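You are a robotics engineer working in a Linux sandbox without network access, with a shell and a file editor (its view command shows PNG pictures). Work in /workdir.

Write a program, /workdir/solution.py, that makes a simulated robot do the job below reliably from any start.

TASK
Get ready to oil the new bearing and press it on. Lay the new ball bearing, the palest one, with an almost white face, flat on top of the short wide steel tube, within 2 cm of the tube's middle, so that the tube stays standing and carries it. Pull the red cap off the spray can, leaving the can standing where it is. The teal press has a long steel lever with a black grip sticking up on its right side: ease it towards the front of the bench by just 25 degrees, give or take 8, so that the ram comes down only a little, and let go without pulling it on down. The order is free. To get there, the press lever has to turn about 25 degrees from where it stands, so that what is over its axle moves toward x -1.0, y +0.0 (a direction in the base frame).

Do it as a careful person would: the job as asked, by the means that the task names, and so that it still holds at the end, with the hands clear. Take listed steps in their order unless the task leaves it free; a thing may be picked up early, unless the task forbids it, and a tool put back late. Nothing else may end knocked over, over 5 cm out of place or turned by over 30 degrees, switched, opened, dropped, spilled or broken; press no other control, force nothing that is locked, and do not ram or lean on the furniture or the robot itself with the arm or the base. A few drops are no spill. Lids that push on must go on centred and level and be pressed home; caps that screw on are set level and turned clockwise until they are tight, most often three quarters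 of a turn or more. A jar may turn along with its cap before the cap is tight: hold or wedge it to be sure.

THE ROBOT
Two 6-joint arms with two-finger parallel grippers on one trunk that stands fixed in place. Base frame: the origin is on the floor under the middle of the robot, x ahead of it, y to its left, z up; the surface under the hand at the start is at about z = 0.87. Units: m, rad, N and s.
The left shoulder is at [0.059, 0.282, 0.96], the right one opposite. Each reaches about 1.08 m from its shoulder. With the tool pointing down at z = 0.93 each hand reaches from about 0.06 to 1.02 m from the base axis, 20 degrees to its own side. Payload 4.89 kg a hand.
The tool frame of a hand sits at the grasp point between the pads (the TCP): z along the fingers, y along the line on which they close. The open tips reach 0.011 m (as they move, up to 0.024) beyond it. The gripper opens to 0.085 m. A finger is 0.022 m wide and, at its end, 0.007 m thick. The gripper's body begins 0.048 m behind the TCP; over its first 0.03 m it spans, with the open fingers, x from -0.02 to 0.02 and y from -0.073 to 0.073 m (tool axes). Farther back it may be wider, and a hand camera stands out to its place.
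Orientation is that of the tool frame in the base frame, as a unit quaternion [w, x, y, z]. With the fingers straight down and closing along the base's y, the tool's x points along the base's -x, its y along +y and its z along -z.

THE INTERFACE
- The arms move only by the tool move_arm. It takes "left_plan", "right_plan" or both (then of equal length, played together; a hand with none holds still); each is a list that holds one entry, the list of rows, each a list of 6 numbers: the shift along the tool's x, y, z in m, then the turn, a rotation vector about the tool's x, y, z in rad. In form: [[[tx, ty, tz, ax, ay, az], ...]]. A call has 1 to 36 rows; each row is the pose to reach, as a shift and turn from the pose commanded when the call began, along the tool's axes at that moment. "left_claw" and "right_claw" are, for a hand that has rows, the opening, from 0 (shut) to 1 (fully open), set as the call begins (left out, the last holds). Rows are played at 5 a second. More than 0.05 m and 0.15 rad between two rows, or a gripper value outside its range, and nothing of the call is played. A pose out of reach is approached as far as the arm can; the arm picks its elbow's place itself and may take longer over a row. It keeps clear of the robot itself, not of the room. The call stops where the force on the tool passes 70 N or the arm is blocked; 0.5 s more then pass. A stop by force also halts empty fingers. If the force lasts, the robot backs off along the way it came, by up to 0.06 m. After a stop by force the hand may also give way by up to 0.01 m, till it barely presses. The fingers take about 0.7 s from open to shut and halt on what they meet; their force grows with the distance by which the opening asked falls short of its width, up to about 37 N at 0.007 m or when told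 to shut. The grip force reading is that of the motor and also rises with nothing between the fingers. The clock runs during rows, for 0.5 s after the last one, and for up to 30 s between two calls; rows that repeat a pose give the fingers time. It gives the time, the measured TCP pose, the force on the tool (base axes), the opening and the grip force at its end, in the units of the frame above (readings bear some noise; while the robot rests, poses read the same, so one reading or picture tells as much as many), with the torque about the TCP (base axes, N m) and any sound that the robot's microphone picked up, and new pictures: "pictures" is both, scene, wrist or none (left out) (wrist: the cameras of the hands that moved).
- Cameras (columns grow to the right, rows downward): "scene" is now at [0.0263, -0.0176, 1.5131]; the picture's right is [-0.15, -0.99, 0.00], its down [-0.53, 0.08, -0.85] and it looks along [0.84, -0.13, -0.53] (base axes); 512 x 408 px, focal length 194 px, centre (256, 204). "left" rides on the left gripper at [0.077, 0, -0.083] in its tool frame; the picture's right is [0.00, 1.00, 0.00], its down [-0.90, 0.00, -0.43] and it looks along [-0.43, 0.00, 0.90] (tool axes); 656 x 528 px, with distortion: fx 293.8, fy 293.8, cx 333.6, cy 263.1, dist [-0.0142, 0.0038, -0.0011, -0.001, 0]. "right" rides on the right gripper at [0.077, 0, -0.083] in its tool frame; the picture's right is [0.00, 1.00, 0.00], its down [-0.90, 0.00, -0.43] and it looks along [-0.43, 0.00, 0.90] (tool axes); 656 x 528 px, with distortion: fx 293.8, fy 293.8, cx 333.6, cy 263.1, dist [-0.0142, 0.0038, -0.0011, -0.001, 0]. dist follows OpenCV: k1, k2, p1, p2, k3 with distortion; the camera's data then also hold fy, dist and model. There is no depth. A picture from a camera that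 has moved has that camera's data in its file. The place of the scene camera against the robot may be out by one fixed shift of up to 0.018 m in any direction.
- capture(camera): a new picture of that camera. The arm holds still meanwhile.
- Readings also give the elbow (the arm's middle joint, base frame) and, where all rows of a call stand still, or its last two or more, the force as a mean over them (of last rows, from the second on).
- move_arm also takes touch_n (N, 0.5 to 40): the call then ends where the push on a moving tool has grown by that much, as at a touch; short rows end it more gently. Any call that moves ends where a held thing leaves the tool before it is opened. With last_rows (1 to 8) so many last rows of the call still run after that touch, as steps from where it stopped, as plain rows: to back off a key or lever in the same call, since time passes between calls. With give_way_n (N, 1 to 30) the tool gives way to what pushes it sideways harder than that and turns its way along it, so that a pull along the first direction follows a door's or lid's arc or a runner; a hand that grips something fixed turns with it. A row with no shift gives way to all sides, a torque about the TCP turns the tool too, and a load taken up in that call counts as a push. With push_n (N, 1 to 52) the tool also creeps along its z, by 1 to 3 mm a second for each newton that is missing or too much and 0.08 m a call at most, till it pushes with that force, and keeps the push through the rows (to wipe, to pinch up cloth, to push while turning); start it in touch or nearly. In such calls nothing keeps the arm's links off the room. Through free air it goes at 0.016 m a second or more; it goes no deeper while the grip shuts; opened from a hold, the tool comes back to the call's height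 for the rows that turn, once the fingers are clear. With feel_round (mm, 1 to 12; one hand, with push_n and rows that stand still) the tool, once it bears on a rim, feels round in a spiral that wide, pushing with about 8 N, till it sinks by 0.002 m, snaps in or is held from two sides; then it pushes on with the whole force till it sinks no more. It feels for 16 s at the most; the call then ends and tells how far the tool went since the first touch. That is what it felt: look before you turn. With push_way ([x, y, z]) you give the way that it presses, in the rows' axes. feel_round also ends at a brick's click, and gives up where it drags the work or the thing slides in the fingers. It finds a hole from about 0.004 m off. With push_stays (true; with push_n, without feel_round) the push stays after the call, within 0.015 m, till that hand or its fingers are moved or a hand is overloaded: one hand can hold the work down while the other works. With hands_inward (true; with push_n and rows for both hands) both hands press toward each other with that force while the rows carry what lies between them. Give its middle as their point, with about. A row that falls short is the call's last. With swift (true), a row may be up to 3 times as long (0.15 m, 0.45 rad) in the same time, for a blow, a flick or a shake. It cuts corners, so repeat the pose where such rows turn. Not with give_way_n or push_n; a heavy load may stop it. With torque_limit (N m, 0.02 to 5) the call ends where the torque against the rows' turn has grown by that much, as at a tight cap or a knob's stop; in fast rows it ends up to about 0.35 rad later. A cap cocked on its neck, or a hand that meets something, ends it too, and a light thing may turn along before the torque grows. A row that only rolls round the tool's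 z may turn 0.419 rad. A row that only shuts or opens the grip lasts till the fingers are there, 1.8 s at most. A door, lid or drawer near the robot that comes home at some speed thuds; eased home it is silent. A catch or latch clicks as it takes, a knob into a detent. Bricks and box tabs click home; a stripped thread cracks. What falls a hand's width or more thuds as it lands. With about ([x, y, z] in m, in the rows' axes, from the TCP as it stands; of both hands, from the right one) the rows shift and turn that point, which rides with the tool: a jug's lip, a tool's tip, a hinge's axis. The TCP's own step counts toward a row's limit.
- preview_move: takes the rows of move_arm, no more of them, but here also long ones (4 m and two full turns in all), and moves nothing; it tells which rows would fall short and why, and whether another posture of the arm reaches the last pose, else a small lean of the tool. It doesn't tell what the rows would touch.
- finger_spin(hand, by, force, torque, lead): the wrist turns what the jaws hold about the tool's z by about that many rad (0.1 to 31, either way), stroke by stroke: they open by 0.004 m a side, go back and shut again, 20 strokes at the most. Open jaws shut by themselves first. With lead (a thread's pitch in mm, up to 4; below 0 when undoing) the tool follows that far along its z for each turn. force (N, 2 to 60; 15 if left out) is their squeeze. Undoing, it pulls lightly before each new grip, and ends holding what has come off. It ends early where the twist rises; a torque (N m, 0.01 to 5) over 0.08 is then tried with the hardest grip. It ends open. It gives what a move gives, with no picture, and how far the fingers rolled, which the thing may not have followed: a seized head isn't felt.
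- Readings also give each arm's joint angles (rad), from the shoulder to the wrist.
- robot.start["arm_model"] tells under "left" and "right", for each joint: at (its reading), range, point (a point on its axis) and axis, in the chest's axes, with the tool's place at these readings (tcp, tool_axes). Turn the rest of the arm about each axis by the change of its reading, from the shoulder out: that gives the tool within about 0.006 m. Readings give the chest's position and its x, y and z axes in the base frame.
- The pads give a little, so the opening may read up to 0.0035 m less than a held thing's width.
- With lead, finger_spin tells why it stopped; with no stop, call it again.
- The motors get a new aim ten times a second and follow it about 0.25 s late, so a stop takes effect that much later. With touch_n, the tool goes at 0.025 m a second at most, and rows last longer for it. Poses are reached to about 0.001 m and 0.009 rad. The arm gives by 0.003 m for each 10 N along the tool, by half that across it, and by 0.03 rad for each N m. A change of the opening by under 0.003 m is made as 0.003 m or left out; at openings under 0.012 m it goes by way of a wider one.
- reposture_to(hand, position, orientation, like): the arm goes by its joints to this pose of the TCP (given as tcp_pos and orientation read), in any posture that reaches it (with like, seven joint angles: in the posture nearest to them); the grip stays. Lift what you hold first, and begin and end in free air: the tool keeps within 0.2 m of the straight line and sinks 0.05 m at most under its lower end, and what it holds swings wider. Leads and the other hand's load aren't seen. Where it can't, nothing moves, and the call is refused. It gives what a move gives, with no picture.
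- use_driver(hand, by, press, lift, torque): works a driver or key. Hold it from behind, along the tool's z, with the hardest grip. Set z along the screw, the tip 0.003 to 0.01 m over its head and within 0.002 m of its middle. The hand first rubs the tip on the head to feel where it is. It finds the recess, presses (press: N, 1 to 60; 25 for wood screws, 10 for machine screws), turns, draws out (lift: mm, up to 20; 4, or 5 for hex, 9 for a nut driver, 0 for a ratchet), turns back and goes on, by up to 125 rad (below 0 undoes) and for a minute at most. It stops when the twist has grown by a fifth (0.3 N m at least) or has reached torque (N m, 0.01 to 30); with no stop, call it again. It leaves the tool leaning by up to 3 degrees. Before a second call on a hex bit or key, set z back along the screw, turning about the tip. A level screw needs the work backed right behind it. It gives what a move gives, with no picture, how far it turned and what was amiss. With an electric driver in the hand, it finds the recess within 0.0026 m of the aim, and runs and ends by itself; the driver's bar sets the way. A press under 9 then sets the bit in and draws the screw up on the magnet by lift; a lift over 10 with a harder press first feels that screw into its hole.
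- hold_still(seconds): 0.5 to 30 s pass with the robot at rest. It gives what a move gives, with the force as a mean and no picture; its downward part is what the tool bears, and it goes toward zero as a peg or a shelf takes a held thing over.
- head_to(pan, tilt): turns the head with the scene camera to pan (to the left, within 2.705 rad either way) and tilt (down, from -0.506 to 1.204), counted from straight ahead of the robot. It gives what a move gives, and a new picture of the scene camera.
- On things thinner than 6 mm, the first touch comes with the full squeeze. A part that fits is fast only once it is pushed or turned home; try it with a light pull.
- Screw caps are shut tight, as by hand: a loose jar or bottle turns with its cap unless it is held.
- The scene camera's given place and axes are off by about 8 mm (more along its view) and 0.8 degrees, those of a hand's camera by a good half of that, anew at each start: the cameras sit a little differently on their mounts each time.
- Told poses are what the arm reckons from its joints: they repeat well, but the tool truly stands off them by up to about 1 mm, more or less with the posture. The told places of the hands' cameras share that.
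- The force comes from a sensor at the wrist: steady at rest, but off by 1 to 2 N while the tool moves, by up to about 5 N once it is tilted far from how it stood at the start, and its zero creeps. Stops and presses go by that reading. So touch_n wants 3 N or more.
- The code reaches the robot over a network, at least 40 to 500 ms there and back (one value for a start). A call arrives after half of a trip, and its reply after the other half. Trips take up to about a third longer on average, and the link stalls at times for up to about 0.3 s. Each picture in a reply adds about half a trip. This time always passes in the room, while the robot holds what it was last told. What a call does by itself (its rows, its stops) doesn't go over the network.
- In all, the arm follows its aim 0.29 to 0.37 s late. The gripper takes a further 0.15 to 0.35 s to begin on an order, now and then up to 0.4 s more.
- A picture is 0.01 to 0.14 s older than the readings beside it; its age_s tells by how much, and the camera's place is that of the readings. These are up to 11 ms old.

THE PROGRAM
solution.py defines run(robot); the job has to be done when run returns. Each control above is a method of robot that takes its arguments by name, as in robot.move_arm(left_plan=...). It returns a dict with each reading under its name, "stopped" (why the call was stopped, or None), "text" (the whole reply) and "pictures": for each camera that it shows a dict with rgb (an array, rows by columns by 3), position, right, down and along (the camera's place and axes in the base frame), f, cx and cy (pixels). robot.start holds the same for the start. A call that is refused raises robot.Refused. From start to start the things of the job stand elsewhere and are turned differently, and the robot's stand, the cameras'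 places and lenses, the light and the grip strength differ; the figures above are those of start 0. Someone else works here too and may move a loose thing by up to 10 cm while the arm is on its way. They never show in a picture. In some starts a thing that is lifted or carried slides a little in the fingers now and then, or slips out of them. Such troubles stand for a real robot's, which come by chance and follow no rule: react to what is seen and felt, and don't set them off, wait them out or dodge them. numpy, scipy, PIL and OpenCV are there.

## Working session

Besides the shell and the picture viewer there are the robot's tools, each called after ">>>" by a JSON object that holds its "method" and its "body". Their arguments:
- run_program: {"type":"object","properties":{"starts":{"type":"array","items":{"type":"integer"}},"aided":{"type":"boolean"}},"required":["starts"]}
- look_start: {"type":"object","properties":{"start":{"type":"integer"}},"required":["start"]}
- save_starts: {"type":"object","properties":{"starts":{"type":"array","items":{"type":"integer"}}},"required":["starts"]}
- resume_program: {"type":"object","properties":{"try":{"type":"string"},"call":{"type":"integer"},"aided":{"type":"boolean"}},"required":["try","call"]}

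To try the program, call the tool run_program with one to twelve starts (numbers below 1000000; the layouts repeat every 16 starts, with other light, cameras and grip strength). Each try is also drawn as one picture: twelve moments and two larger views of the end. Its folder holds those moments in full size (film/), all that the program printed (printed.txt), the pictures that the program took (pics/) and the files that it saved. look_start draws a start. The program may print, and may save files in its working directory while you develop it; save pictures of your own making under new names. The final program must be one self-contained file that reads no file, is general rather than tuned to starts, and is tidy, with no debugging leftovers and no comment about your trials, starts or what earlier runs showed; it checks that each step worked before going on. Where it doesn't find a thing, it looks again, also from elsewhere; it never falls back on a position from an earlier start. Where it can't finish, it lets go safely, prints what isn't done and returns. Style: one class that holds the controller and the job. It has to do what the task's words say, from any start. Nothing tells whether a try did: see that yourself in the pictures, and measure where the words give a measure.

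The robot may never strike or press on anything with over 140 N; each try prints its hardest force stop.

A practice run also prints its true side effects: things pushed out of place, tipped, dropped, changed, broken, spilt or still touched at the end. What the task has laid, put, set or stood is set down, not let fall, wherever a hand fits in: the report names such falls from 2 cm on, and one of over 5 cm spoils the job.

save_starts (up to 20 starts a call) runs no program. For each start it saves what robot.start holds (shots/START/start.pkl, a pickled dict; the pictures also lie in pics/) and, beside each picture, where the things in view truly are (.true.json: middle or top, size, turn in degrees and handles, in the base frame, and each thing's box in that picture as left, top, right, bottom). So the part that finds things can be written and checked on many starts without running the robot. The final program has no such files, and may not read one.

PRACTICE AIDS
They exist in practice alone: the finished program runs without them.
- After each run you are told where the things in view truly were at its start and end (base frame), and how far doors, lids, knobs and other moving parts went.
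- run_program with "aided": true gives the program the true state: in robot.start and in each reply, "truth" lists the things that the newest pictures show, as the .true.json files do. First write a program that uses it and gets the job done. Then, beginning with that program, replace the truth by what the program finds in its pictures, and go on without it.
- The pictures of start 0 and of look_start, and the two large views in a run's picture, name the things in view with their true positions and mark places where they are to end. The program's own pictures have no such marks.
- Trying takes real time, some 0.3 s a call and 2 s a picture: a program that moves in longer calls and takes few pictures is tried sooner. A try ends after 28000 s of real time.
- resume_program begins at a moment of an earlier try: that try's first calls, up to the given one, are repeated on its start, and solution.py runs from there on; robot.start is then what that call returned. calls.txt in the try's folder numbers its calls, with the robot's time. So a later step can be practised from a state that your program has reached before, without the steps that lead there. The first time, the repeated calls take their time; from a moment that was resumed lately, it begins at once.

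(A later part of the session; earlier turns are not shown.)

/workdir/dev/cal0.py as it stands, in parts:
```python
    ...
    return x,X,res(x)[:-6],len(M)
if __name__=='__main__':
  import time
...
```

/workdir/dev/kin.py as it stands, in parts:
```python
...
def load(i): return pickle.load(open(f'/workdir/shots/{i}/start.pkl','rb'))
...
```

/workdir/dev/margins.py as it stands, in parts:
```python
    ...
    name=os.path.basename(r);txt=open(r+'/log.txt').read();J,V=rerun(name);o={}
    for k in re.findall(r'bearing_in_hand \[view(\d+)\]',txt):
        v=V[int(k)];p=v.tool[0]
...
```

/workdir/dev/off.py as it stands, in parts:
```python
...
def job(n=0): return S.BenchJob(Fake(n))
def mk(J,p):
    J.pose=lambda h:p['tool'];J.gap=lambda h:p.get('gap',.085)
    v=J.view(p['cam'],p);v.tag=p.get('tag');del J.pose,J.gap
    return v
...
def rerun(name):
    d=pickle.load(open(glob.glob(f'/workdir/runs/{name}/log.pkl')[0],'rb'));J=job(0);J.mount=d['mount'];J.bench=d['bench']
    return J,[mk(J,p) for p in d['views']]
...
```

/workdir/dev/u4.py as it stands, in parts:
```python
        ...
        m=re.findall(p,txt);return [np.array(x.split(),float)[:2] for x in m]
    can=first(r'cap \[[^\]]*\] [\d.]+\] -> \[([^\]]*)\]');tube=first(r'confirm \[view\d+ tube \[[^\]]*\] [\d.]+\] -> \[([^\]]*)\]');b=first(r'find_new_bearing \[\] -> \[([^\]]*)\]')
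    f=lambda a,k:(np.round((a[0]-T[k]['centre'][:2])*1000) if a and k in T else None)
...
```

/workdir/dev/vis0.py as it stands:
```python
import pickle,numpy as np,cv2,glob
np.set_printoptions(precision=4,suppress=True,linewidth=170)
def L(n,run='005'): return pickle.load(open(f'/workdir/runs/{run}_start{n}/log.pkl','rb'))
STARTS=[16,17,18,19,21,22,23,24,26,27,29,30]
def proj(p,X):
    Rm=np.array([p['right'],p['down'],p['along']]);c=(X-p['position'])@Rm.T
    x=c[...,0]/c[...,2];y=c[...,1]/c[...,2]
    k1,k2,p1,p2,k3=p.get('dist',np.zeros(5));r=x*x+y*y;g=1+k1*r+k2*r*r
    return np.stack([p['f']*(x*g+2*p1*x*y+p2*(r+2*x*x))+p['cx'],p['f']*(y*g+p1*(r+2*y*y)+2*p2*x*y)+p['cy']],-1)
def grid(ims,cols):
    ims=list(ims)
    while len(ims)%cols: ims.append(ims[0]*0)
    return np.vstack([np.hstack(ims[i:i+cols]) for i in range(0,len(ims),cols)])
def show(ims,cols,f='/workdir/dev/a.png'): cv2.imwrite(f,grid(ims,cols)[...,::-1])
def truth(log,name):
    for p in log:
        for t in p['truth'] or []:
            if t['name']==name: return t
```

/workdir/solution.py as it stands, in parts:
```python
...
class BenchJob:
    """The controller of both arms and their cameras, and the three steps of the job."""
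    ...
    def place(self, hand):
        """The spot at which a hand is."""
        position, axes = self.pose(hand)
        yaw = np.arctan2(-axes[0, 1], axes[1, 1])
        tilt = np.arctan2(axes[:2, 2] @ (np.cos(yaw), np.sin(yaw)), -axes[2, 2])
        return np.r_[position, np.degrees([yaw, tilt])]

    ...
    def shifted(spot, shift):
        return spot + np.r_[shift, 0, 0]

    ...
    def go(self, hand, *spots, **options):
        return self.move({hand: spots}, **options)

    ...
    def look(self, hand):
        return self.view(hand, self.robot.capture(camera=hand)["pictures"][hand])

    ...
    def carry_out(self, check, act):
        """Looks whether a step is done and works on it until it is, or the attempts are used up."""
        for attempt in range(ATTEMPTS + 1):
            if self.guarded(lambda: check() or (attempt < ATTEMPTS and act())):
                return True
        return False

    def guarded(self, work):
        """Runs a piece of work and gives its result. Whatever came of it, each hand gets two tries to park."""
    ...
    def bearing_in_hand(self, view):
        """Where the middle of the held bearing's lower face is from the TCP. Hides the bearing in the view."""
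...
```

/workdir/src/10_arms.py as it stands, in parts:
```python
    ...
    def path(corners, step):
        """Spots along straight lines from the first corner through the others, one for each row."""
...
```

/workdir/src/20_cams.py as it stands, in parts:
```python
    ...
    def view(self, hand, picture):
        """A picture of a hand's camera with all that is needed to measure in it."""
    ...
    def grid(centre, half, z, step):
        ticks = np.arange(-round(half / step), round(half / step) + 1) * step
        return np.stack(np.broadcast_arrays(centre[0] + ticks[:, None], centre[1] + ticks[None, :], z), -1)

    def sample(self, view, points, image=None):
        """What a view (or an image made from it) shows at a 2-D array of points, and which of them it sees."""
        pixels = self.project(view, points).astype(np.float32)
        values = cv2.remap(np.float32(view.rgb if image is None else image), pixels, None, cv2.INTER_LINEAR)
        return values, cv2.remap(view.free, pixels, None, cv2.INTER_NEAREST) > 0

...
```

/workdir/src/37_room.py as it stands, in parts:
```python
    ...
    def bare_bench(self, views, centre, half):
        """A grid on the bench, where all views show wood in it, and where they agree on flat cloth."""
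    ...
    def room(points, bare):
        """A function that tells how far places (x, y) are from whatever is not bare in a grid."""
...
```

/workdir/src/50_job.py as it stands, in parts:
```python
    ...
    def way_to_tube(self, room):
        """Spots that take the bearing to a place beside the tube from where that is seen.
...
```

View /workdir/dev/a.png

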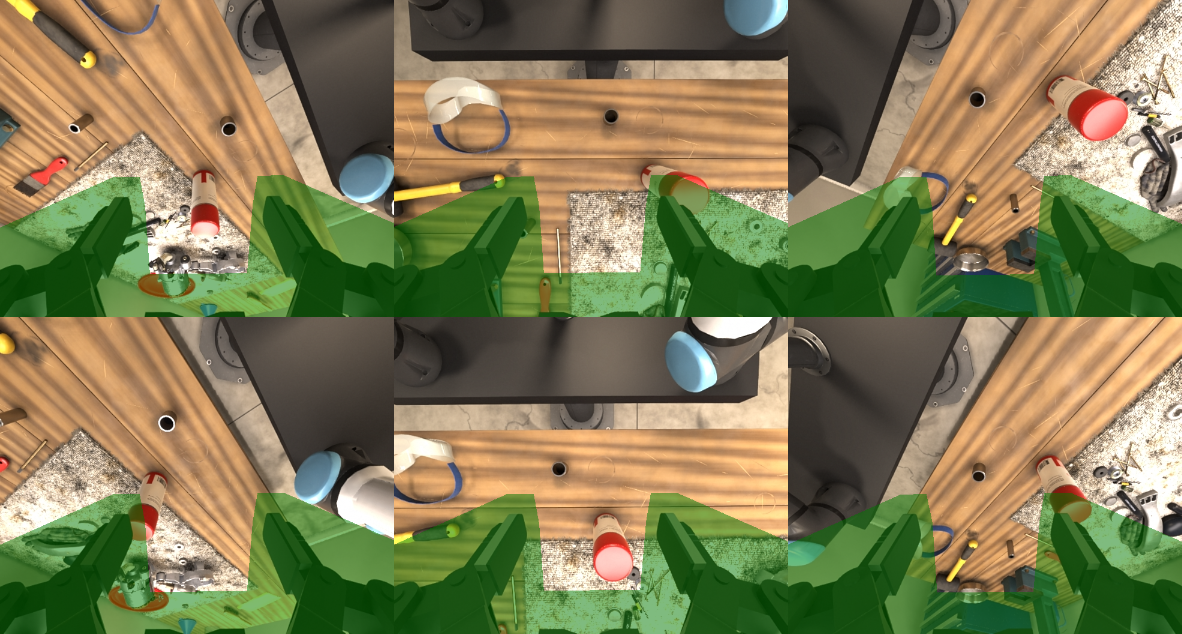

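View /workdir/dev/b.png

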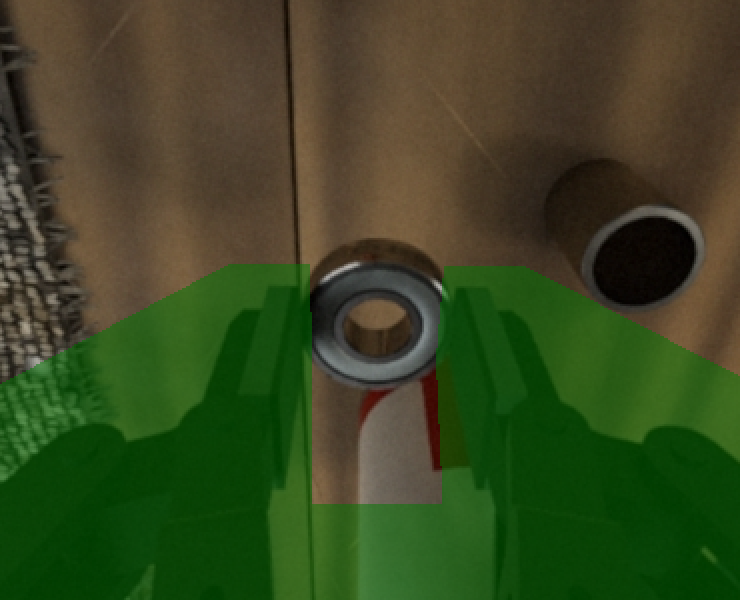

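```bash
cd /workdir && cat > dev/x1.py <<'E'

def _x(self):
    self.guarded(self.set_up_cameras); self.guarded(self.cap_is_off)
    self.carry_out(self.bearing_is_laid, self.lay_bearing)
BenchJob.run = _x
_bb = BenchJob.bring_bearing
_n = [0]
def _bring(self, room):
    _n[0] += 1
    if _n[0] <= 2:
        p = self.place("left")
        for k in range(3):
            self.go("left", self.shifted(p, (0, 0, 0.06)), self.shifted(p, (-0.12, 0, 0.06)), self.shifted(p, (0, 0, 0.06)), step=0.025)
            v = self.look("left")
            try: self.bearing_in_hand(v)
            except RuntimeError: pass
    return _bb(self, room)
BenchJob.bring_bearing = _bring
E
cat src/*.py dev/dbg.py dev/x1.py > solution.py
```

```text
(no output)
```

>>> {"method": "run_program", "body": {"starts": [33,36,48]}}

```text
start 33: the program ran to its end; ended at 341 s after 179 calls; force stops 0; side effects: none; picture: runs/009_start33/film.png
truly, at the start (base frame, m): new bearing middle [0.587, 0.42, 0.882], turned -120.0 degrees; wide drift tube middle [0.292, -0.06, 0.89], turned -175.0 degrees; penetrating oil can middle [0.348, 0.095, 0.951], turned 58.0 degrees; press lever middle [0.875, -0.378, 1.402], turned to 0.0 degrees (shut 0.0, open 190.0); press ram middle [0.78, -0.32, 1.325], slid to 0.0 (shut 0.0, open 0.112); lid middle [0.348, 0.095, 1.023], turned 58.0 degrees; pulley screw middle [0.614, 0.251, 0.885], turned -90.0 degrees; long bolt middle [0.608, 0.294, 0.884], turned 131.0 degrees; rubber foot middle [0.585, 0.229, 0.882], turned -90.0 degrees; belt pulley middle [0.614, 0.251, 0.884], turned -90.0 degrees; long bolt middle [0.615, 0.283, 0.882], turned 13.0 degrees; narrow drift tube middle [0.58, -0.15, 0.9], turned -90.0 degrees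; long bolt middle [0.616, 0.274, 0.88], turned 147.0 degrees; long bolt middle [0.635, 0.299, 0.884], turned -3.0 degrees; short screw middle [0.631, 0.264, 0.881], turned 75.0 degrees; short driver bit middle [0.647, 0.242, 0.886], turned 61.0 degrees
truly, at the end (base frame, m): wide drift tube middle [0.292, -0.06, 0.89], turned -175.0 degrees; penetrating oil can middle [0.347, 0.095, 0.951], turned 58.0 degrees; press lever middle [0.875, -0.378, 1.402], turned to 0.0 degrees (shut 0.0, open 190.0); rubber mallet middle [0.49, -0.37, 0.899], turned -82.0 degrees; motor end shield middle [0.651, 0.552, 0.916], turned -49.0 degrees; old bearing middle [0.638, 0.507, 0.882], turned -70.0 degrees; steel parts dish middle [0.65, -0.52, 0.891], turned -90.0 degrees; safety goggles middle [0.32, -0.27, 0.907], turned -80.0 degrees; press ram middle [0.78, -0.32, 1.325], slid to 0.0 (shut 0.0, open 0.112)
truly, parts that move: press lever turns from 0 (shut) to 190 (open) degrees: 0 at the start, 0 to 0 on the way, 0 at the end; press ram slides from 0 (shut) to 112 (open) mm: 0 at the start, 0 to 0 on the way, 0 at the end; inner ring turns from 0 (shut) to 360 (open) degrees: 0 at the start, 0 to 8.2 on the way, 8.2 at the end; inner ring turns from 0 (shut) to 360 (open) degrees: 0 at the start, 0 to 0 on the way, 0 at the end; inner ring turns from 0 (shut) to 360 (open) degrees: 0 at the start, 0 to 0 on the way, 0 at the end; inner ring turns from 0 (shut) to 360 (open) degrees: -0 at the start, -0 to -0 on the way, -0 at the end; inner ring turns from 0 (shut) to 360 (open) degrees: -0 at the start, -0 to -0 on the way, -0 at the end
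At 82 s: what the left hand carried has slipped out.
At 143 s: the new bearing is not to be seen.
At 203 s: the new bearing is not to be seen.
At 262 s: the new bearing is not to be seen.
At 321 s: the new bearing is not to be seen.

start 36: the program ran to its end; ended at 144 s after 59 calls; force stops 0; side effects: none; picture: runs/009_start36/film.png
truly, at the start (base frame, m): new bearing middle [0.587, 0.37, 0.882], turned -120.0 degrees; wide drift tube middle [0.283, -0.072, 0.89], turned -50.0 degrees; penetrating oil can middle [0.438, 0.111, 0.951], turned 81.0 degrees; press lever middle [0.875, -0.428, 1.402], turned to 0.0 degrees (shut 0.0, open 190.0); lid middle [0.438, 0.111, 1.023], turned 81.0 degrees; press ram middle [0.78, -0.37, 1.325], slid to 0.0 (shut 0.0, open 0.112); narrow drift tube middle [0.58, -0.2, 0.9], turned -90.0 degrees; long bolt middle [0.608, 0.244, 0.884], turned 131.0 degrees; pulley screw middle [0.614, 0.201, 0.885], turned -90.0 degrees; grub screw middle [0.585, 0.211, 0.879], turned 131.0 degrees; long bolt middle [0.615, 0.233, 0.882], turned 13.0 degrees; inner ring middle [0.587, 0.37, 0.882], turned to 0.0 degrees (shut 0.0, open 360.0); long bolt middle [0.635, 0.249, 0.884], turned -3.0 degrees; belt pulley middle [0.614, 0.201, 0.884], turned -90.0 degrees; rubber foot middle [0.585, 0.179, 0.882], turned -90.0 degrees; long bolt middle [0.616, 0.224, 0.88], turned 147.0 degrees
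truly, at the end (base frame, m): new bearing middle [0.282, -0.073, 0.915], turned -121.0 degrees; wide drift tube middle [0.283, -0.072, 0.89], turned -50.0 degrees; penetrating oil can middle [0.438, 0.111, 0.951], turned 81.0 degrees; press lever middle [0.875, -0.428, 1.402], turned to 0.0 degrees (shut 0.0, open 190.0); rubber mallet middle [0.49, -0.42, 0.899], turned -82.0 degrees; safety goggles middle [0.32, -0.32, 0.907], turned -80.0 degrees; motor end shield middle [0.651, 0.502, 0.916], turned -49.0 degrees; old bearing middle [0.638, 0.457, 0.882], turned -70.0 degrees; press ram middle [0.78, -0.37, 1.325], slid to 0.0 (shut 0.0, open 0.112); steel parts dish middle [0.65, -0.57, 0.891], turned -90.0 degrees; lid middle [0.438, 0.111, 1.023], turned 81.0 degrees
truly, parts that move: press lever turns from 0 (shut) to 190 (open) degrees: 0 at the start, 0 to 0 on the way, 0 at the end; press ram slides from 0 (shut) to 112 (open) mm: 0 at the start, 0 to 0 on the way, 0 at the end; inner ring turns from 0 (shut) to 360 (open) degrees: 0 at the start, 0 to 0 on the way, 0 at the end; inner ring turns from 0 (shut) to 360 (open) degrees: 0 at the start, 0 to 0 on the way, 0 at the end; inner ring turns from 0 (shut) to 360 (open) degrees: 0 at the start, 0 to 0 on the way, 0 at the end; inner ring turns from 0 (shut) to 360 (open) degrees: 0 at the start, 0 to 0 on the way, 0 at the end; inner ring turns from 0 (shut) to 360 (open) degrees: 0 at the start, 0 to 0 on the way, 0 at the end; inner ring turns from 0 (shut) to 360 (open) degrees: 0 at the start, 0 to 0 on the way, 0 at the end

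start 48: the program ran to its end; ended at 226 s after 107 calls; force stops 0; side effects: none; picture: runs/009_start48/film.png
truly, at the start (base frame, m): new bearing middle [0.637, 0.37, 0.882], turned -120.0 degrees; wide drift tube middle [0.367, 0.001, 0.89], turned 18.0 degrees; penetrating oil can middle [0.512, 0.111, 0.951], turned 146.0 degrees; press lever middle [0.925, -0.428, 1.402], turned to 0.0 degrees (shut 0.0, open 190.0); lid middle [0.512, 0.111, 1.023], turned 146.0 degrees; press ram middle [0.83, -0.37, 1.325], slid to 0.0 (shut 0.0, open 0.112); narrow drift tube middle [0.63, -0.2, 0.9], turned -90.0 degrees; safety goggles middle [0.371, -0.324, 0.907], turned -78.0 degrees; long bolt middle [0.658, 0.244, 0.884], turned 131.0 degrees; grub screw middle [0.635, 0.211, 0.879], turned 131.0 degrees; inner ring middle [0.637, 0.37, 0.882], turned to 0.0 degrees (shut 0.0, open 360.0); pulley screw middle [0.664, 0.201, 0.885], turned -90.0 degrees; long bolt middle [0.665, 0.233, 0.882], turned 13.0 degrees; rubber foot middle [0.635, 0.179, 0.882], turned -90.0 degrees; belt pulley middle [0.664, 0.201, 0.884], turned -90.0 degrees; long bolt middle [0.685, 0.249, 0.884], turned -3.0 degrees
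truly, at the end (base frame, m): new bearing middle [0.367, 0.001, 0.915], turned -127.0 degrees; wide drift tube middle [0.367, 0.001, 0.89], turned 18.0 degrees; penetrating oil can middle [0.512, 0.111, 0.951], turned 146.0 degrees; press lever middle [0.925, -0.428, 1.402], turned to 0.0 degrees (shut 0.0, open 190.0); rubber mallet middle [0.54, -0.42, 0.899], turned -82.0 degrees; safety goggles middle [0.371, -0.324, 0.907], turned -78.0 degrees; motor end shield middle [0.701, 0.502, 0.916], turned -49.0 degrees; old bearing middle [0.688, 0.457, 0.882], turned -70.0 degrees; steel parts dish middle [0.7, -0.57, 0.891], turned -90.0 degrees; lid middle [0.512, 0.111, 1.023], turned 146.0 degrees; press ram middle [0.83, -0.37, 1.325], slid to 0.0 (shut 0.0, open 0.112)
truly, parts that move: press lever turns from 0 (shut) to 190 (open) degrees: 0 at the start, 0 to 0 on the way, 0 at the end; press ram slides from 0 (shut) to 112 (open) mm: 0 at the start, 0 to 0 on the way, 0 at the end; inner ring turns from 0 (shut) to 360 (open) degrees: 0 at the start, -1.5 to 0 on the way, -1.5 at the end; inner ring turns from 0 (shut) to 360 (open) degrees: 0 at the start, 0 to 0 on the way, 0 at the end; inner ring turns from 0 (shut) to 360 (open) degrees: 0 at the start, 0 to 0 on the way, 0 at the end; inner ring turns from 0 (shut) to 360 (open) degrees: -0 at the start, -0 to -0 on the way, -0 at the end; inner ring turns from 0 (shut) to 360 (open) degrees: -0 at the start, -0 to -0 on the way, -0 at the end; inner ring turns from 0 (shut) to 360 (open) degrees: -0 at the start, -0 to -0 on the way, -0 at the end
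At 135 s: what the left hand carried has slipped out.
```

```bash
cd /workdir && for n in 33 48 36; do echo == $n; grep -v "TEXT" runs/009_start$n/log.txt | grep -A$([ $n = 33 ] && echo 22 || echo 15) -m1 "left_claw': 0.0" | cut -c1-200; done; grep "bearing\] ->" runs/009_start33/log.txt | sed -n 3,12p | cut -c1-200;  grep -B3 -A1 "left the tool" runs/009_start48/log.txt | cut -c1-220; grep find_new runs/009_start48/log.txt
```

```text
== 33
67.7 l n1 {'left_claw': 0.0} [0.5858, 0.4194, 0.9002] F [-0.2, 0.3, 0.0] [-0.3, 0.0, -0.7] gap 0.0349 43.2  
71.4 l n15  [0.586, 0.4193, 0.9602] F [0.0, 0.1, -0.6] [0.1, 0.0, -0.1] gap 0.0349 43.9  
   view19 left
71.4 bearing_in_hand [view19] RAISED RuntimeError('the bearing does not lie level in the fingers')
74.8 l n13  [0.5859, 0.4192, 0.9601] F [-0.3, 0.1, -1.1] [0.1, -0.1, -0.6] gap 0.0349 43.9  
   view20 left
74.8 bearing_in_hand [view20] RAISED RuntimeError('the bearing does not lie level in the fingers')
78.2 l n13  [0.5859, 0.4199, 0.9601] F [-0.7, -0.2, -0.3] [0.0, 0.1, -0.5] gap 0.0349 43.6  
   view21 left
78.2 bearing_in_hand [view21] RAISED RuntimeError('the bearing does not lie level in the fingers')
78.2 way_to_tube [<function BenchJob.room.<locals>.at at 0x7f99d526f880>] -> [[ 0.5859  0.4199  0.9656 14.4776 -0.0433] [ 0.46   -0.0004  0.9656 45.      0.    ] [ 0.3435 -0.1134  0.9656 45.      0.  
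82.5 l n28  [0.4855, 0.0814, 0.965] F [-0.2, -0.3, -0.3] [-0.2, -0.1, -0.6] gap 0.0 35.3 stopped in row 16 (left hand): the held thing left the tool; the commanded pose is now the measured one 
86.8 l n17  [0.4191, 0.4995, 1.2208] F [0.2, -0.8, -0.4] [-0.2, -0.4, -0.8] gap 0.0 35.4  
88.5 l n1 {'left_claw': 1.0} [0.4197, 0.4995, 1.2201] F [0.0, -0.5, -0.4] [-0.2, -0.2, -0.5] gap 0.0851 0.1  
92.9 l n19  [0.2546, -0.1233, 1.1585] F [-0.3, 0.6, -0.8] [-0.2, 0.0, -0.5] gap 0.0851 0.0  
   view22 left
95.9 l n11  [0.3575, -0.0594, 1.1645] F [-0.5, -1.3, 1.9] [0.0, -0.2, -0.7] gap 0.0851 0.0  
   view23 left
98.8 l n11  [0.2556, 0.0019, 1.1593] F [0.2, -0.2, -0.4] [-0.3, -0.3, -0.5] gap 0.0851 0.0  
   view24 left
98.8 rings [[view22 view23 view24] [ 0.2905 -0.0604  0.9106] 0.0600 0.9216 bearing] -> []
98.8 rings [[view22 view23 view24] [ 0.3    -0.0604  0.9106] 0.3500 0.9141 tube] -> [[[ 0.2906 -0.0604  0.9102] 0.9409]]
98.8 bearing_is_laid [] -> False
== 48
117.6 l n1 {'left_claw': 0.0} [0.6394, 0.3703, 0.9003] F [0.4, -0.2, 0.2] [0.4, 0.2, 0.2] gap 0.0347 32.8  
121.5 l n15  [0.6385, 0.3698, 0.9603] F [-0.1, 0.1, -0.3] [0.1, -0.2, 0.5] gap 0.0347 32.8  
   view28 left
121.5 bearing_in_hand [view28] RAISED RuntimeError('the bearing does not lie level in the fingers')
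125.5 l n13  [0.6399, 0.3706, 0.96] F [-0.3, 0.1, -0.2] [0.0, 0.4, 0.5] gap 0.0347 33.1  
   view29 left
125.5 bearing_in_hand [view29] RAISED RuntimeError('the bearing does not lie level in the fingers')
129.5 l n13  [0.6388, 0.3702, 0.9608] F [-0.3, 0.3, -0.3] [0.7, 0.2, 0.3] gap 0.0347 32.7  
   view30 left
129.5 bearing_in_hand [view30] RAISED RuntimeError('the bearing does not lie level in the fingers')
129.5 way_to_tube [<function BenchJob.room.<locals>.at at 0x7f3fa3766200>] -> [[ 0.6388  0.3702  0.9655 14.9321  0.0446] [ 0.37    0.1805  0.9655 15.      0.    ] [ 0.3489  0.073   0.9655 15.      0. 
134.6 l n22  [0.3649, 0.1536, 0.9656] F [-0.3, 0.1, 0.2] [0.4, 0.0, 0.4] gap 0.0 27.1 stopped in row 17 (left hand): the held thing left the tool; the commanded pose is now the measured one 
138.3 l n14  [0.4205, 0.5002, 1.2204] F [0.4, -0.7, 0.2] [0.5, 0.1, 0.2] gap 0.0 26.5  
140.3 l n1 {'left_claw': 1.0} [0.4207, 0.5, 1.2199] F [0.3, -0.4, 0.2] [0.3, 0.6, 0.6] gap 0.0851 0.1  
144.6 l n17  [0.3258, -0.0632, 1.1598] F [-0.1, 0.2, 0.1] [0.2, 0.5, 1.1] gap 0.0851 0.0  
   view31 left
== 36
89.4 l n1 {'left_claw': 0.0} [0.5889, 0.371, 0.9005] F [-0.2, 0.5, -0.6] [-0.7, -0.3, -0.9] gap 0.0347 35.5  
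93.6 l n15  [0.5892, 0.3703, 0.9605] F [0.3, -0.5, -1.0] [-0.1, -0.7, -1.2] gap 0.0347 35.7  
   view19 left
93.6 bearing_in_hand [view19] RAISED RuntimeError('the bearing does not lie level in the fingers')
98.2 l n13  [0.5891, 0.3713, 0.9603] F [0.1, -0.7, -0.7] [-0.5, -1.1, -1.1] gap 0.0347 35.1  
   view20 left
98.2 bearing_in_hand [view20] RAISED RuntimeError('the bearing does not lie level in the fingers')
102.8 l n13  [0.5882, 0.3713, 0.9604] F [0.2, -0.1, -1.2] [-0.2, -0.2, -0.1] gap 0.0347 35.8  
   view21 left
102.8 bearing_in_hand [view21] RAISED RuntimeError('the bearing does not lie level in the fingers')
102.8 way_to_tube [<function BenchJob.room.<locals>.at at 0x7f396f069bc0>] -> [[ 0.5882  0.3713  0.9659 15.2876 -0.3408] [ 0.37    0.3191  0.9659 15.      0.    ] [ 0.2653  0.0015  0.9659 15.      0. 
110.5 l n26  [0.2652, 0.0018, 0.9673] F [-0.1, -0.1, -0.5] [-0.2, -0.3, -0.5] gap 0.0347 35.6  
   view22 left
110.5 bearing_in_hand [view22] -> [ 0.0007  0.0011 -0.027 ]
114.3 l n8  [0.2838, -0.0722, 0.9528] F [0.2, -0.5, -0.3] [0.0, -0.1, -0.7] gap 0.0347 35.6  
117.0 l n9 {'touch_n': 3} [0.2843, -0.0723, 0.9362] F [0.0, -0.6, 0.1] [-0.3, -0.1, -0.5] gap 0.0347 35.8 stopped in row 8 (left hand): the force on the tool changed by as much as was asked; the comma
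98.8 rings [[view22 view23 view24] [ 0.2905 -0.0604  0.9106] 0.0600 0.9216 bearing] -> []
110.4 rings [[view25 view26 view27] [0.4855 0.0814 0.8706] 0.2500 0.8851 bearing] -> []
121.3 rings [[view28 view29 view30] [0.4055 0.2014 0.8706] 0.2500 0.8851 bearing] -> []
132.3 rings [[view31 view32 view33] [ 0.4055 -0.0386  0.8706] 0.2500 0.8851 bearing] -> []
143.4 rings [[view34 view35 view36] [0.5855 0.0814 0.8706] 0.2500 0.8851 bearing] -> []
158.1 rings [[view37 view38 view39] [ 0.2906 -0.0604  0.9102] 0.0600 0.9212 bearing] -> []
169.8 rings [[view40 view41 view42] [0.4855 0.0814 0.8706] 0.2500 0.8851 bearing] -> []
180.9 rings [[view43 view44 view45] [0.4055 0.2014 0.8706] 0.2500 0.8851 bearing] -> []
191.7 rings [[view46 view47 view48] [ 0.4055 -0.0386  0.8706] 0.2500 0.8851 bearing] -> []
202.7 rings [[view49 view50 view51] [0.5855 0.0814 0.8706] 0.2500 0.8851 bearing] -> []
   view30 left
129.5 bearing_in_hand [view30] RAISED RuntimeError('the bearing does not lie level in the fingers')
129.5 way_to_tube [<function BenchJob.room.<locals>.at at 0x7f3fa3766200>] -> [[ 0.6388  0.3702  0.9655 14.9321  0.0446] [ 0.37    0.1805  0.9655 15.      0.    ] [ 0.3489  0.073   0.9655 15.      0.    ]]
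134.6 l n22  [0.3649, 0.1536, 0.9656] F [-0.3, 0.1, 0.2] [0.4, 0.0, 0.4] gap 0.0 27.1 stopped in row 17 (left hand): the held thing left the tool; the commanded pose is now the measured one 
   TEXT time: 134.6 | left_tcp_pos: [0.3649, 0.1536, 0.9656] | left_orientation: [0.003, -0.131, 0.991, 0.001] | left_ft_force: [-0.3, 0.1, 0.2] | left_moment: [-0.03, -0.02, 0.0] | left_finger_gap: 0.0 | left_grip_force
100.4 find_new_bearing [] -> [0.6386 0.3694 0.8876]
164.8 find_new_bearing [] -> [0.3784 0.1774 0.8804]
```

View /workdir/runs/009_start33/film.png

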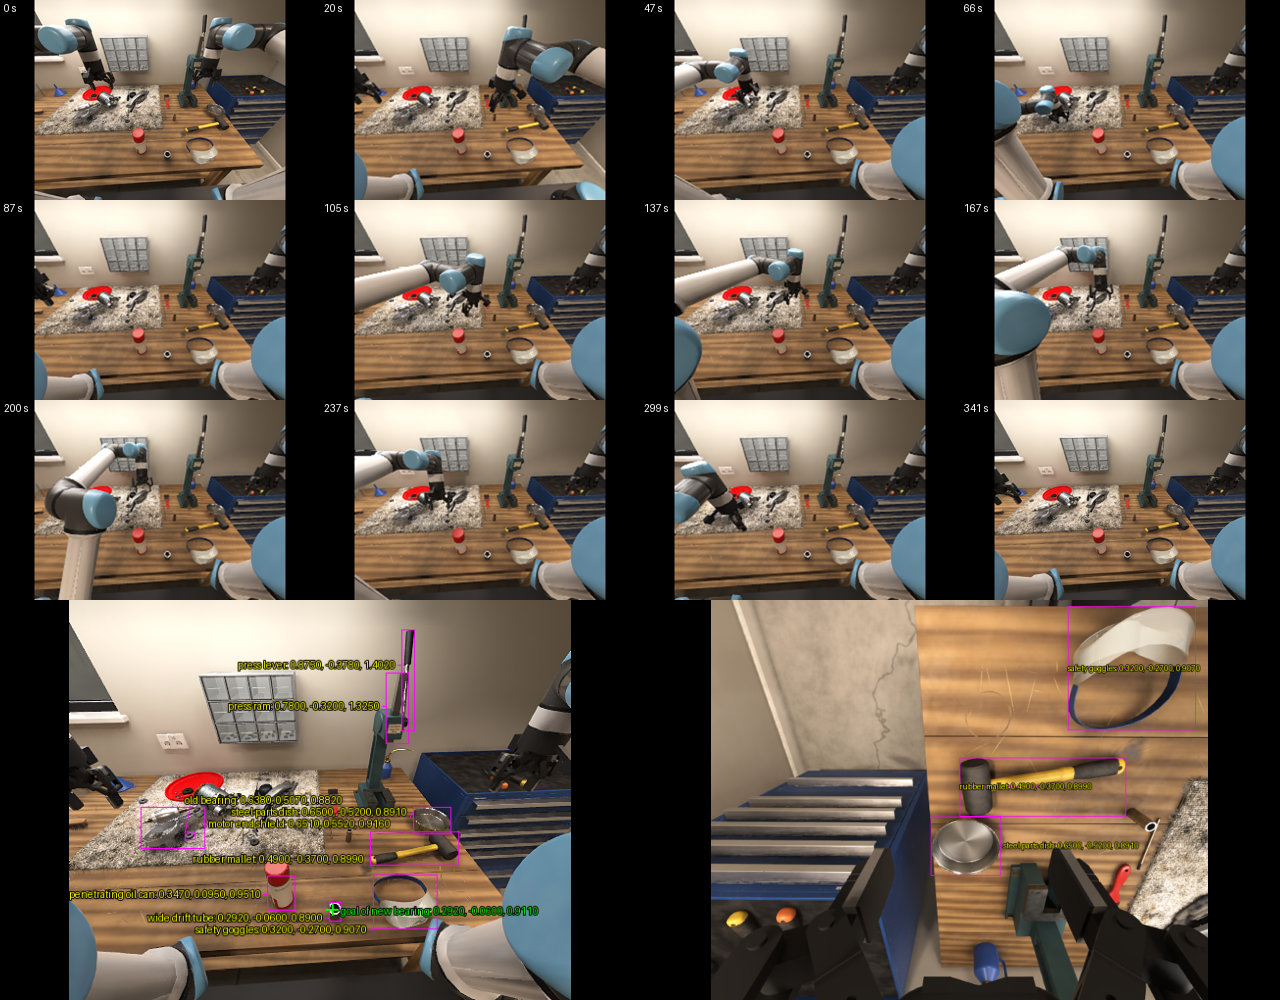

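```bash
cd /workdir/dev && cat > u1.py <<'E'
from off import *
J,V=rerun('009_start33')
show([np.uint8(V[n].rgb) for n in (19,25,26,27)],2)
E
python u1.py
```

```text
(no output)
```

View /workdir/dev/a.png

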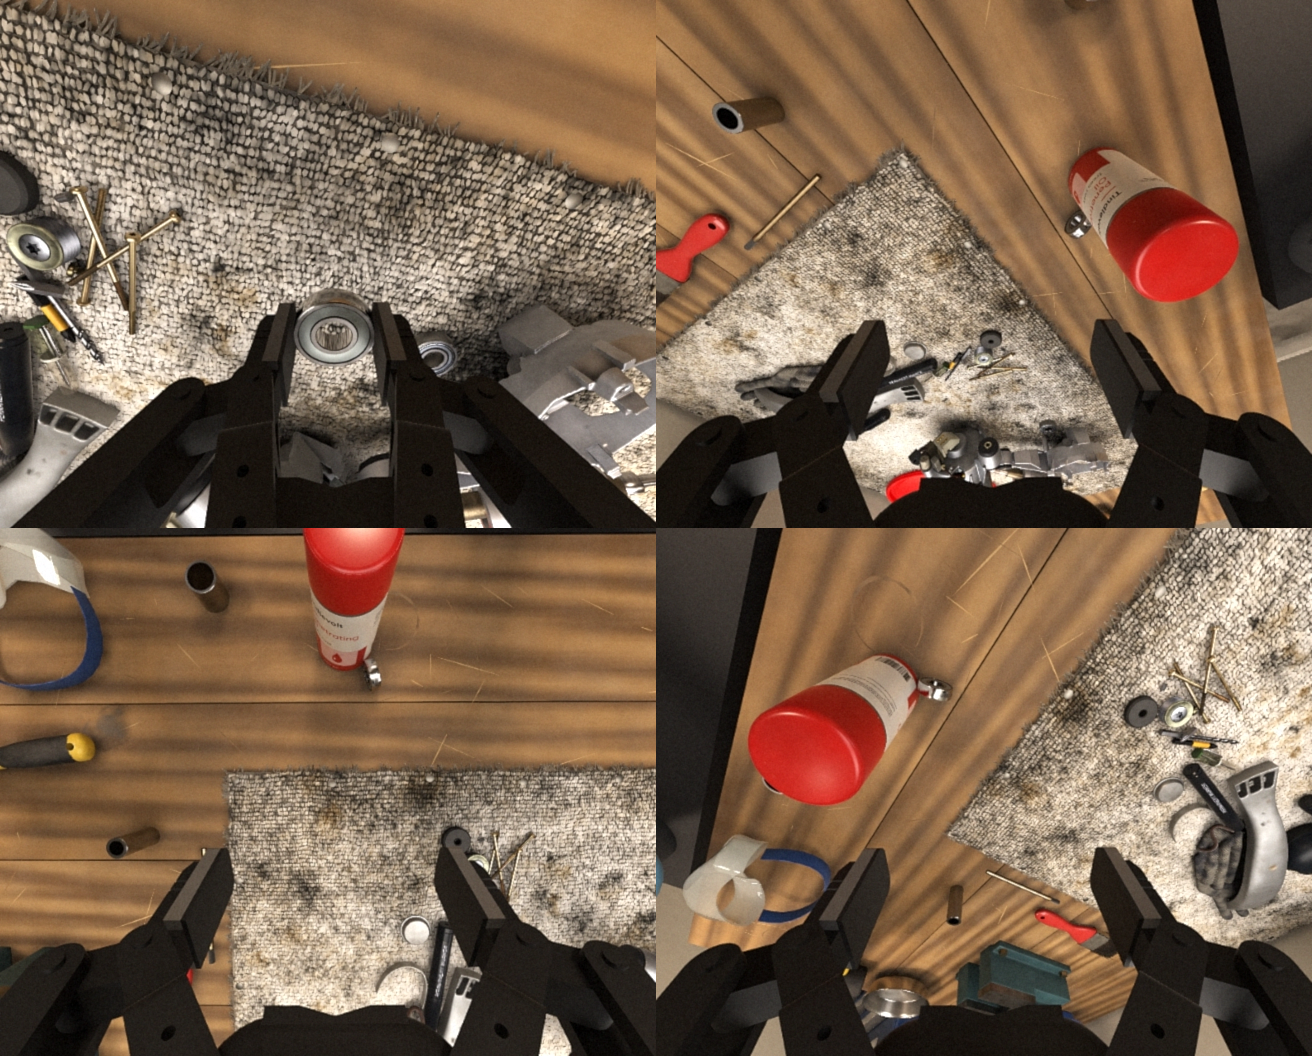

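```bash
cd /workdir/dev && cat > u5.py <<'E'
from off import *
T={}
for p in L(18):
    for t in p['truth'] or []: T.setdefault((t['name'],tuple(np.round(t['centre'],2))),t)
for f in glob.glob('/workdir/shots/2/pics/*.true.json'):
    for t in json.load(open(f))['things']: T.setdefault((t['name'],tuple(np.round(t['centre'],2))),t)
for t in sorted(T.values(),key=lambda t:t['centre'][1]):
    c=t['centre']
    if c[0]<.76 and -.35<c[1]<.62: print(t['name'],c[:2],t['size'],t['foot_top_z'])
J,V=rerun('008_start50')
P=J.grid((.55,.15),.42,.877,.001);acc=np.zeros((*P.shape[:2],3));w=np.zeros(P.shape[:2])
for v in V[:8]:
    c,s=J.sample(v,P);acc+=c*s[...,None];w+=s
show([np.uint8(acc/np.maximum(w,1)[...,None])[::-1,::-1]],1)
E
python u5.py
```

```text
narrow drift tube [0.58, -0.2] [0.023, 0.023, 0.06] [0.87, 0.93]
penetrating oil can [0.393, -0.043] [0.066, 0.066, 0.162] [0.87, 1.031]
lid [0.393, -0.043] [0.066, 0.066, 0.046] [1.0, 1.046]
wide drift tube [0.357, 0.034] [0.034, 0.034, 0.04] [0.87, 0.91]
rubber foot [0.585, 0.179] [0.035, 0.035, 0.01] [0.877, 0.887]
short driver bit [0.647, 0.192] [0.006, 0.007, 0.025] [0.877, 0.895]
pulley screw [0.614, 0.201] [0.016, 0.016, 0.014] [0.878, 0.893]
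belt pulley [0.614, 0.201] [0.029, 0.029, 0.015] [0.877, 0.892]
grub screw [0.585, 0.211] [0.005, 0.005, 0.008] [0.877, 0.882]
short screw [0.631, 0.214] [0.009, 0.009, 0.009] [0.875, 0.887]
long bolt [0.616, 0.224] [0.008, 0.008, 0.085] [0.875, 0.885]
long bolt [0.615, 0.233] [0.008, 0.008, 0.085] [0.875, 0.889]
long bolt [0.608, 0.244] [0.008, 0.008, 0.085] [0.877, 0.892]
long bolt [0.635, 0.249] [0.008, 0.008, 0.085] [0.875, 0.892]
new bearing [0.587, 0.37] [0.035, 0.035, 0.011] [0.877, 0.888]Traceback (most recent call last):
  File "/workdir/dev/u5.py", line 9, in <module>
    if c[0]<.76 and -.35<c[1]<.62: print(t['name'],c[:2],t['size'],t['foot_top_z'])
                                                         ~^^^^^^^^
KeyError: 'size'
```

View /workdir/dev/a.png

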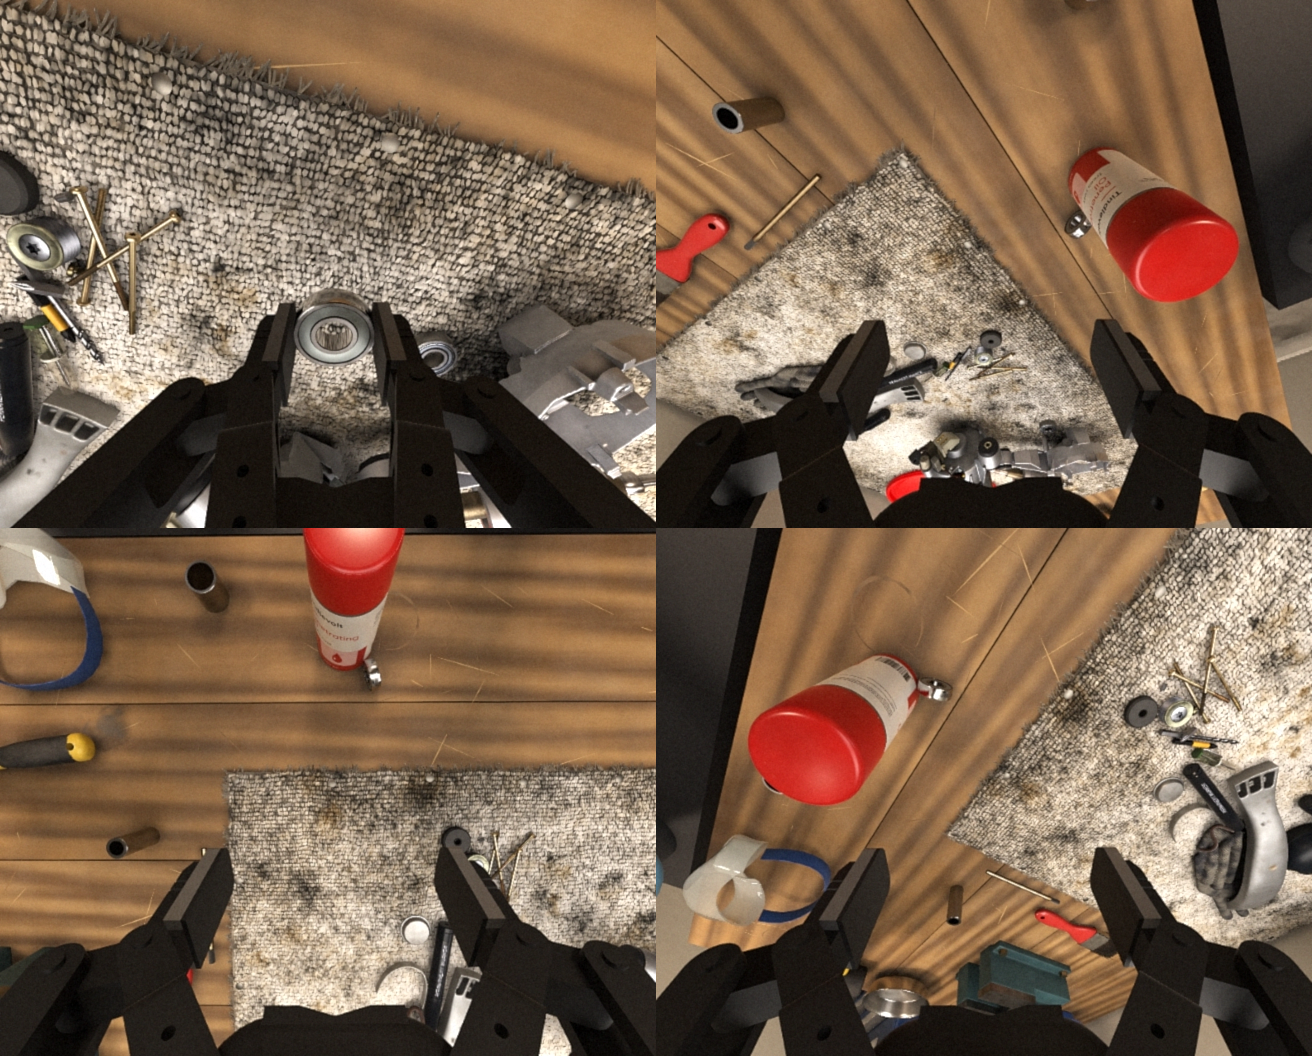

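```bash
cd /workdir/dev && cat > maps.py <<'E'
from off import *
import re,os
def case(name):
    txt=open(f'/workdir/runs/{name}/log.txt').read();J,V=rerun(name)
    txt=txt[:txt.index('way_to_tube')+400]
    A=lambda s:np.array(s.split(),float)
    m=re.findall(r'rings \[\[([^\]]*)\] \[[^\]]*\] 0.3\d+ [\d.]+ tube\] -> \[\[\[([^\]]*)\]',txt)[-1];J.tube=A(m[1]);vs=[V[int(k)] for k in re.findall(r'\d+',m[0])][-3:]
    m=re.findall(r'rings \[\[([^\]]*)\] \[[^\]]*\] 0.2500 [\d.]+ bearing\]',txt)[-1];vs+=[V[int(k)] for k in re.findall(r'\d+',m)][-3:]
    J.can=A(re.findall(r'confirm \[view\d+ cap .*-> \[([^\]]*)\]',txt)[-1]);J.cap_pulled=True
    m=re.findall(r'0.3500 [\d.]+ cap\] -> \[\[\[([^\]]*)\]',txt);J.loose_cap=A(m[-1]) if m else None
    top=A(re.findall(r'find_new_bearing \[\] -> \[([^\]]*)\]',txt)[0])
    return J,vs,top
def draw(J,vs,pts,bare,way=None):
    acc=np.zeros((*pts.shape[:2],3));w=np.zeros(pts.shape[:2])
    for v in vs:
        c,s=J.sample(v,pts);acc+=c*s[...,None];w+=s
    im=np.uint8(acc/np.maximum(w,1)[...,None]);im[~bare]=im[~bare]//2+np.uint8([0,0,120])
    if way is not None:
        px=np.int32([((p[:2]-pts[0,0,:2])/.0015)[::-1] for p in way]);cv2.polylines(im,[px],False,(0,255,0),2)
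    return im[::-1,::-1][110:470]
if __name__=='__main__':
    ims=[]
    for n in (47,50,53,54,56,62):
        J,vs,top=case(f'008_start{n}')
        pts,wood,flat=J.bare_bench(vs,(top+J.tube)/2,.42);room=J.room(pts,wood|flat)
        J.place=lambda h:np.r_[top[:2],.9,15,0]
        ims.append(draw(J,vs,pts,room(pts)>0,J.way_to_tube(room)))
    show(ims,2)
E
python maps.py
```

```text
(no output)
```

View /workdir/dev/a.png

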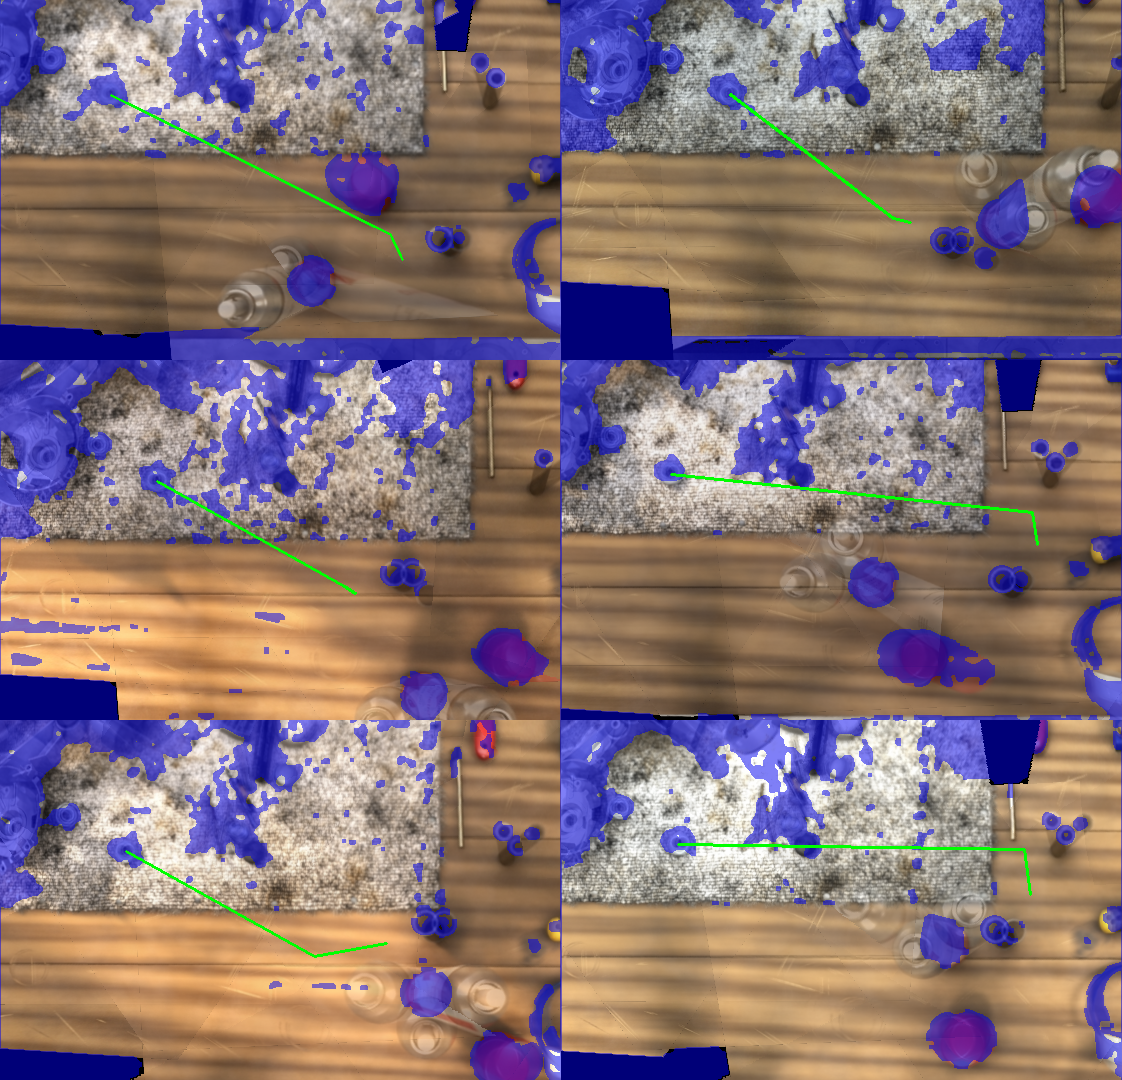

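```bash
cd /workdir/dev && cat > u6.py <<'E'
from off import *
import re,os
H=[]
for r in sorted(glob.glob('/workdir/runs/00[6-9]_start*')):
    name=os.path.basename(r);txt=open(r+'/log.txt').read();ks=re.findall(r'bearing_in_hand \[view(\d+)\]',txt)
    if not ks: continue
    d=pickle.load(open(r+'/log.pkl','rb'));J=job(0);J.mount=d['mount']
    for k in ks: H.append((name+'/'+k,mk(J,d['views'][int(k)])))
pickle.dump(H,open('hand.pkl','wb'))
ims=[]
for n,v in H:
    p,a=v.tool;g=np.arange(-60,61)*.0005
    P=p+(np.stack(np.broadcast_arrays(-g[:,None],g[None,:],.0135),-1))@a.T
    im=np.uint8(J.sample(v,P)[0]);cv2.putText(im,n[2]+n[9:],(2,10),0,.35,(255,255,0));ims.append(im)
show(ims,10)
E
python u6.py
```

```text
(no output)
```

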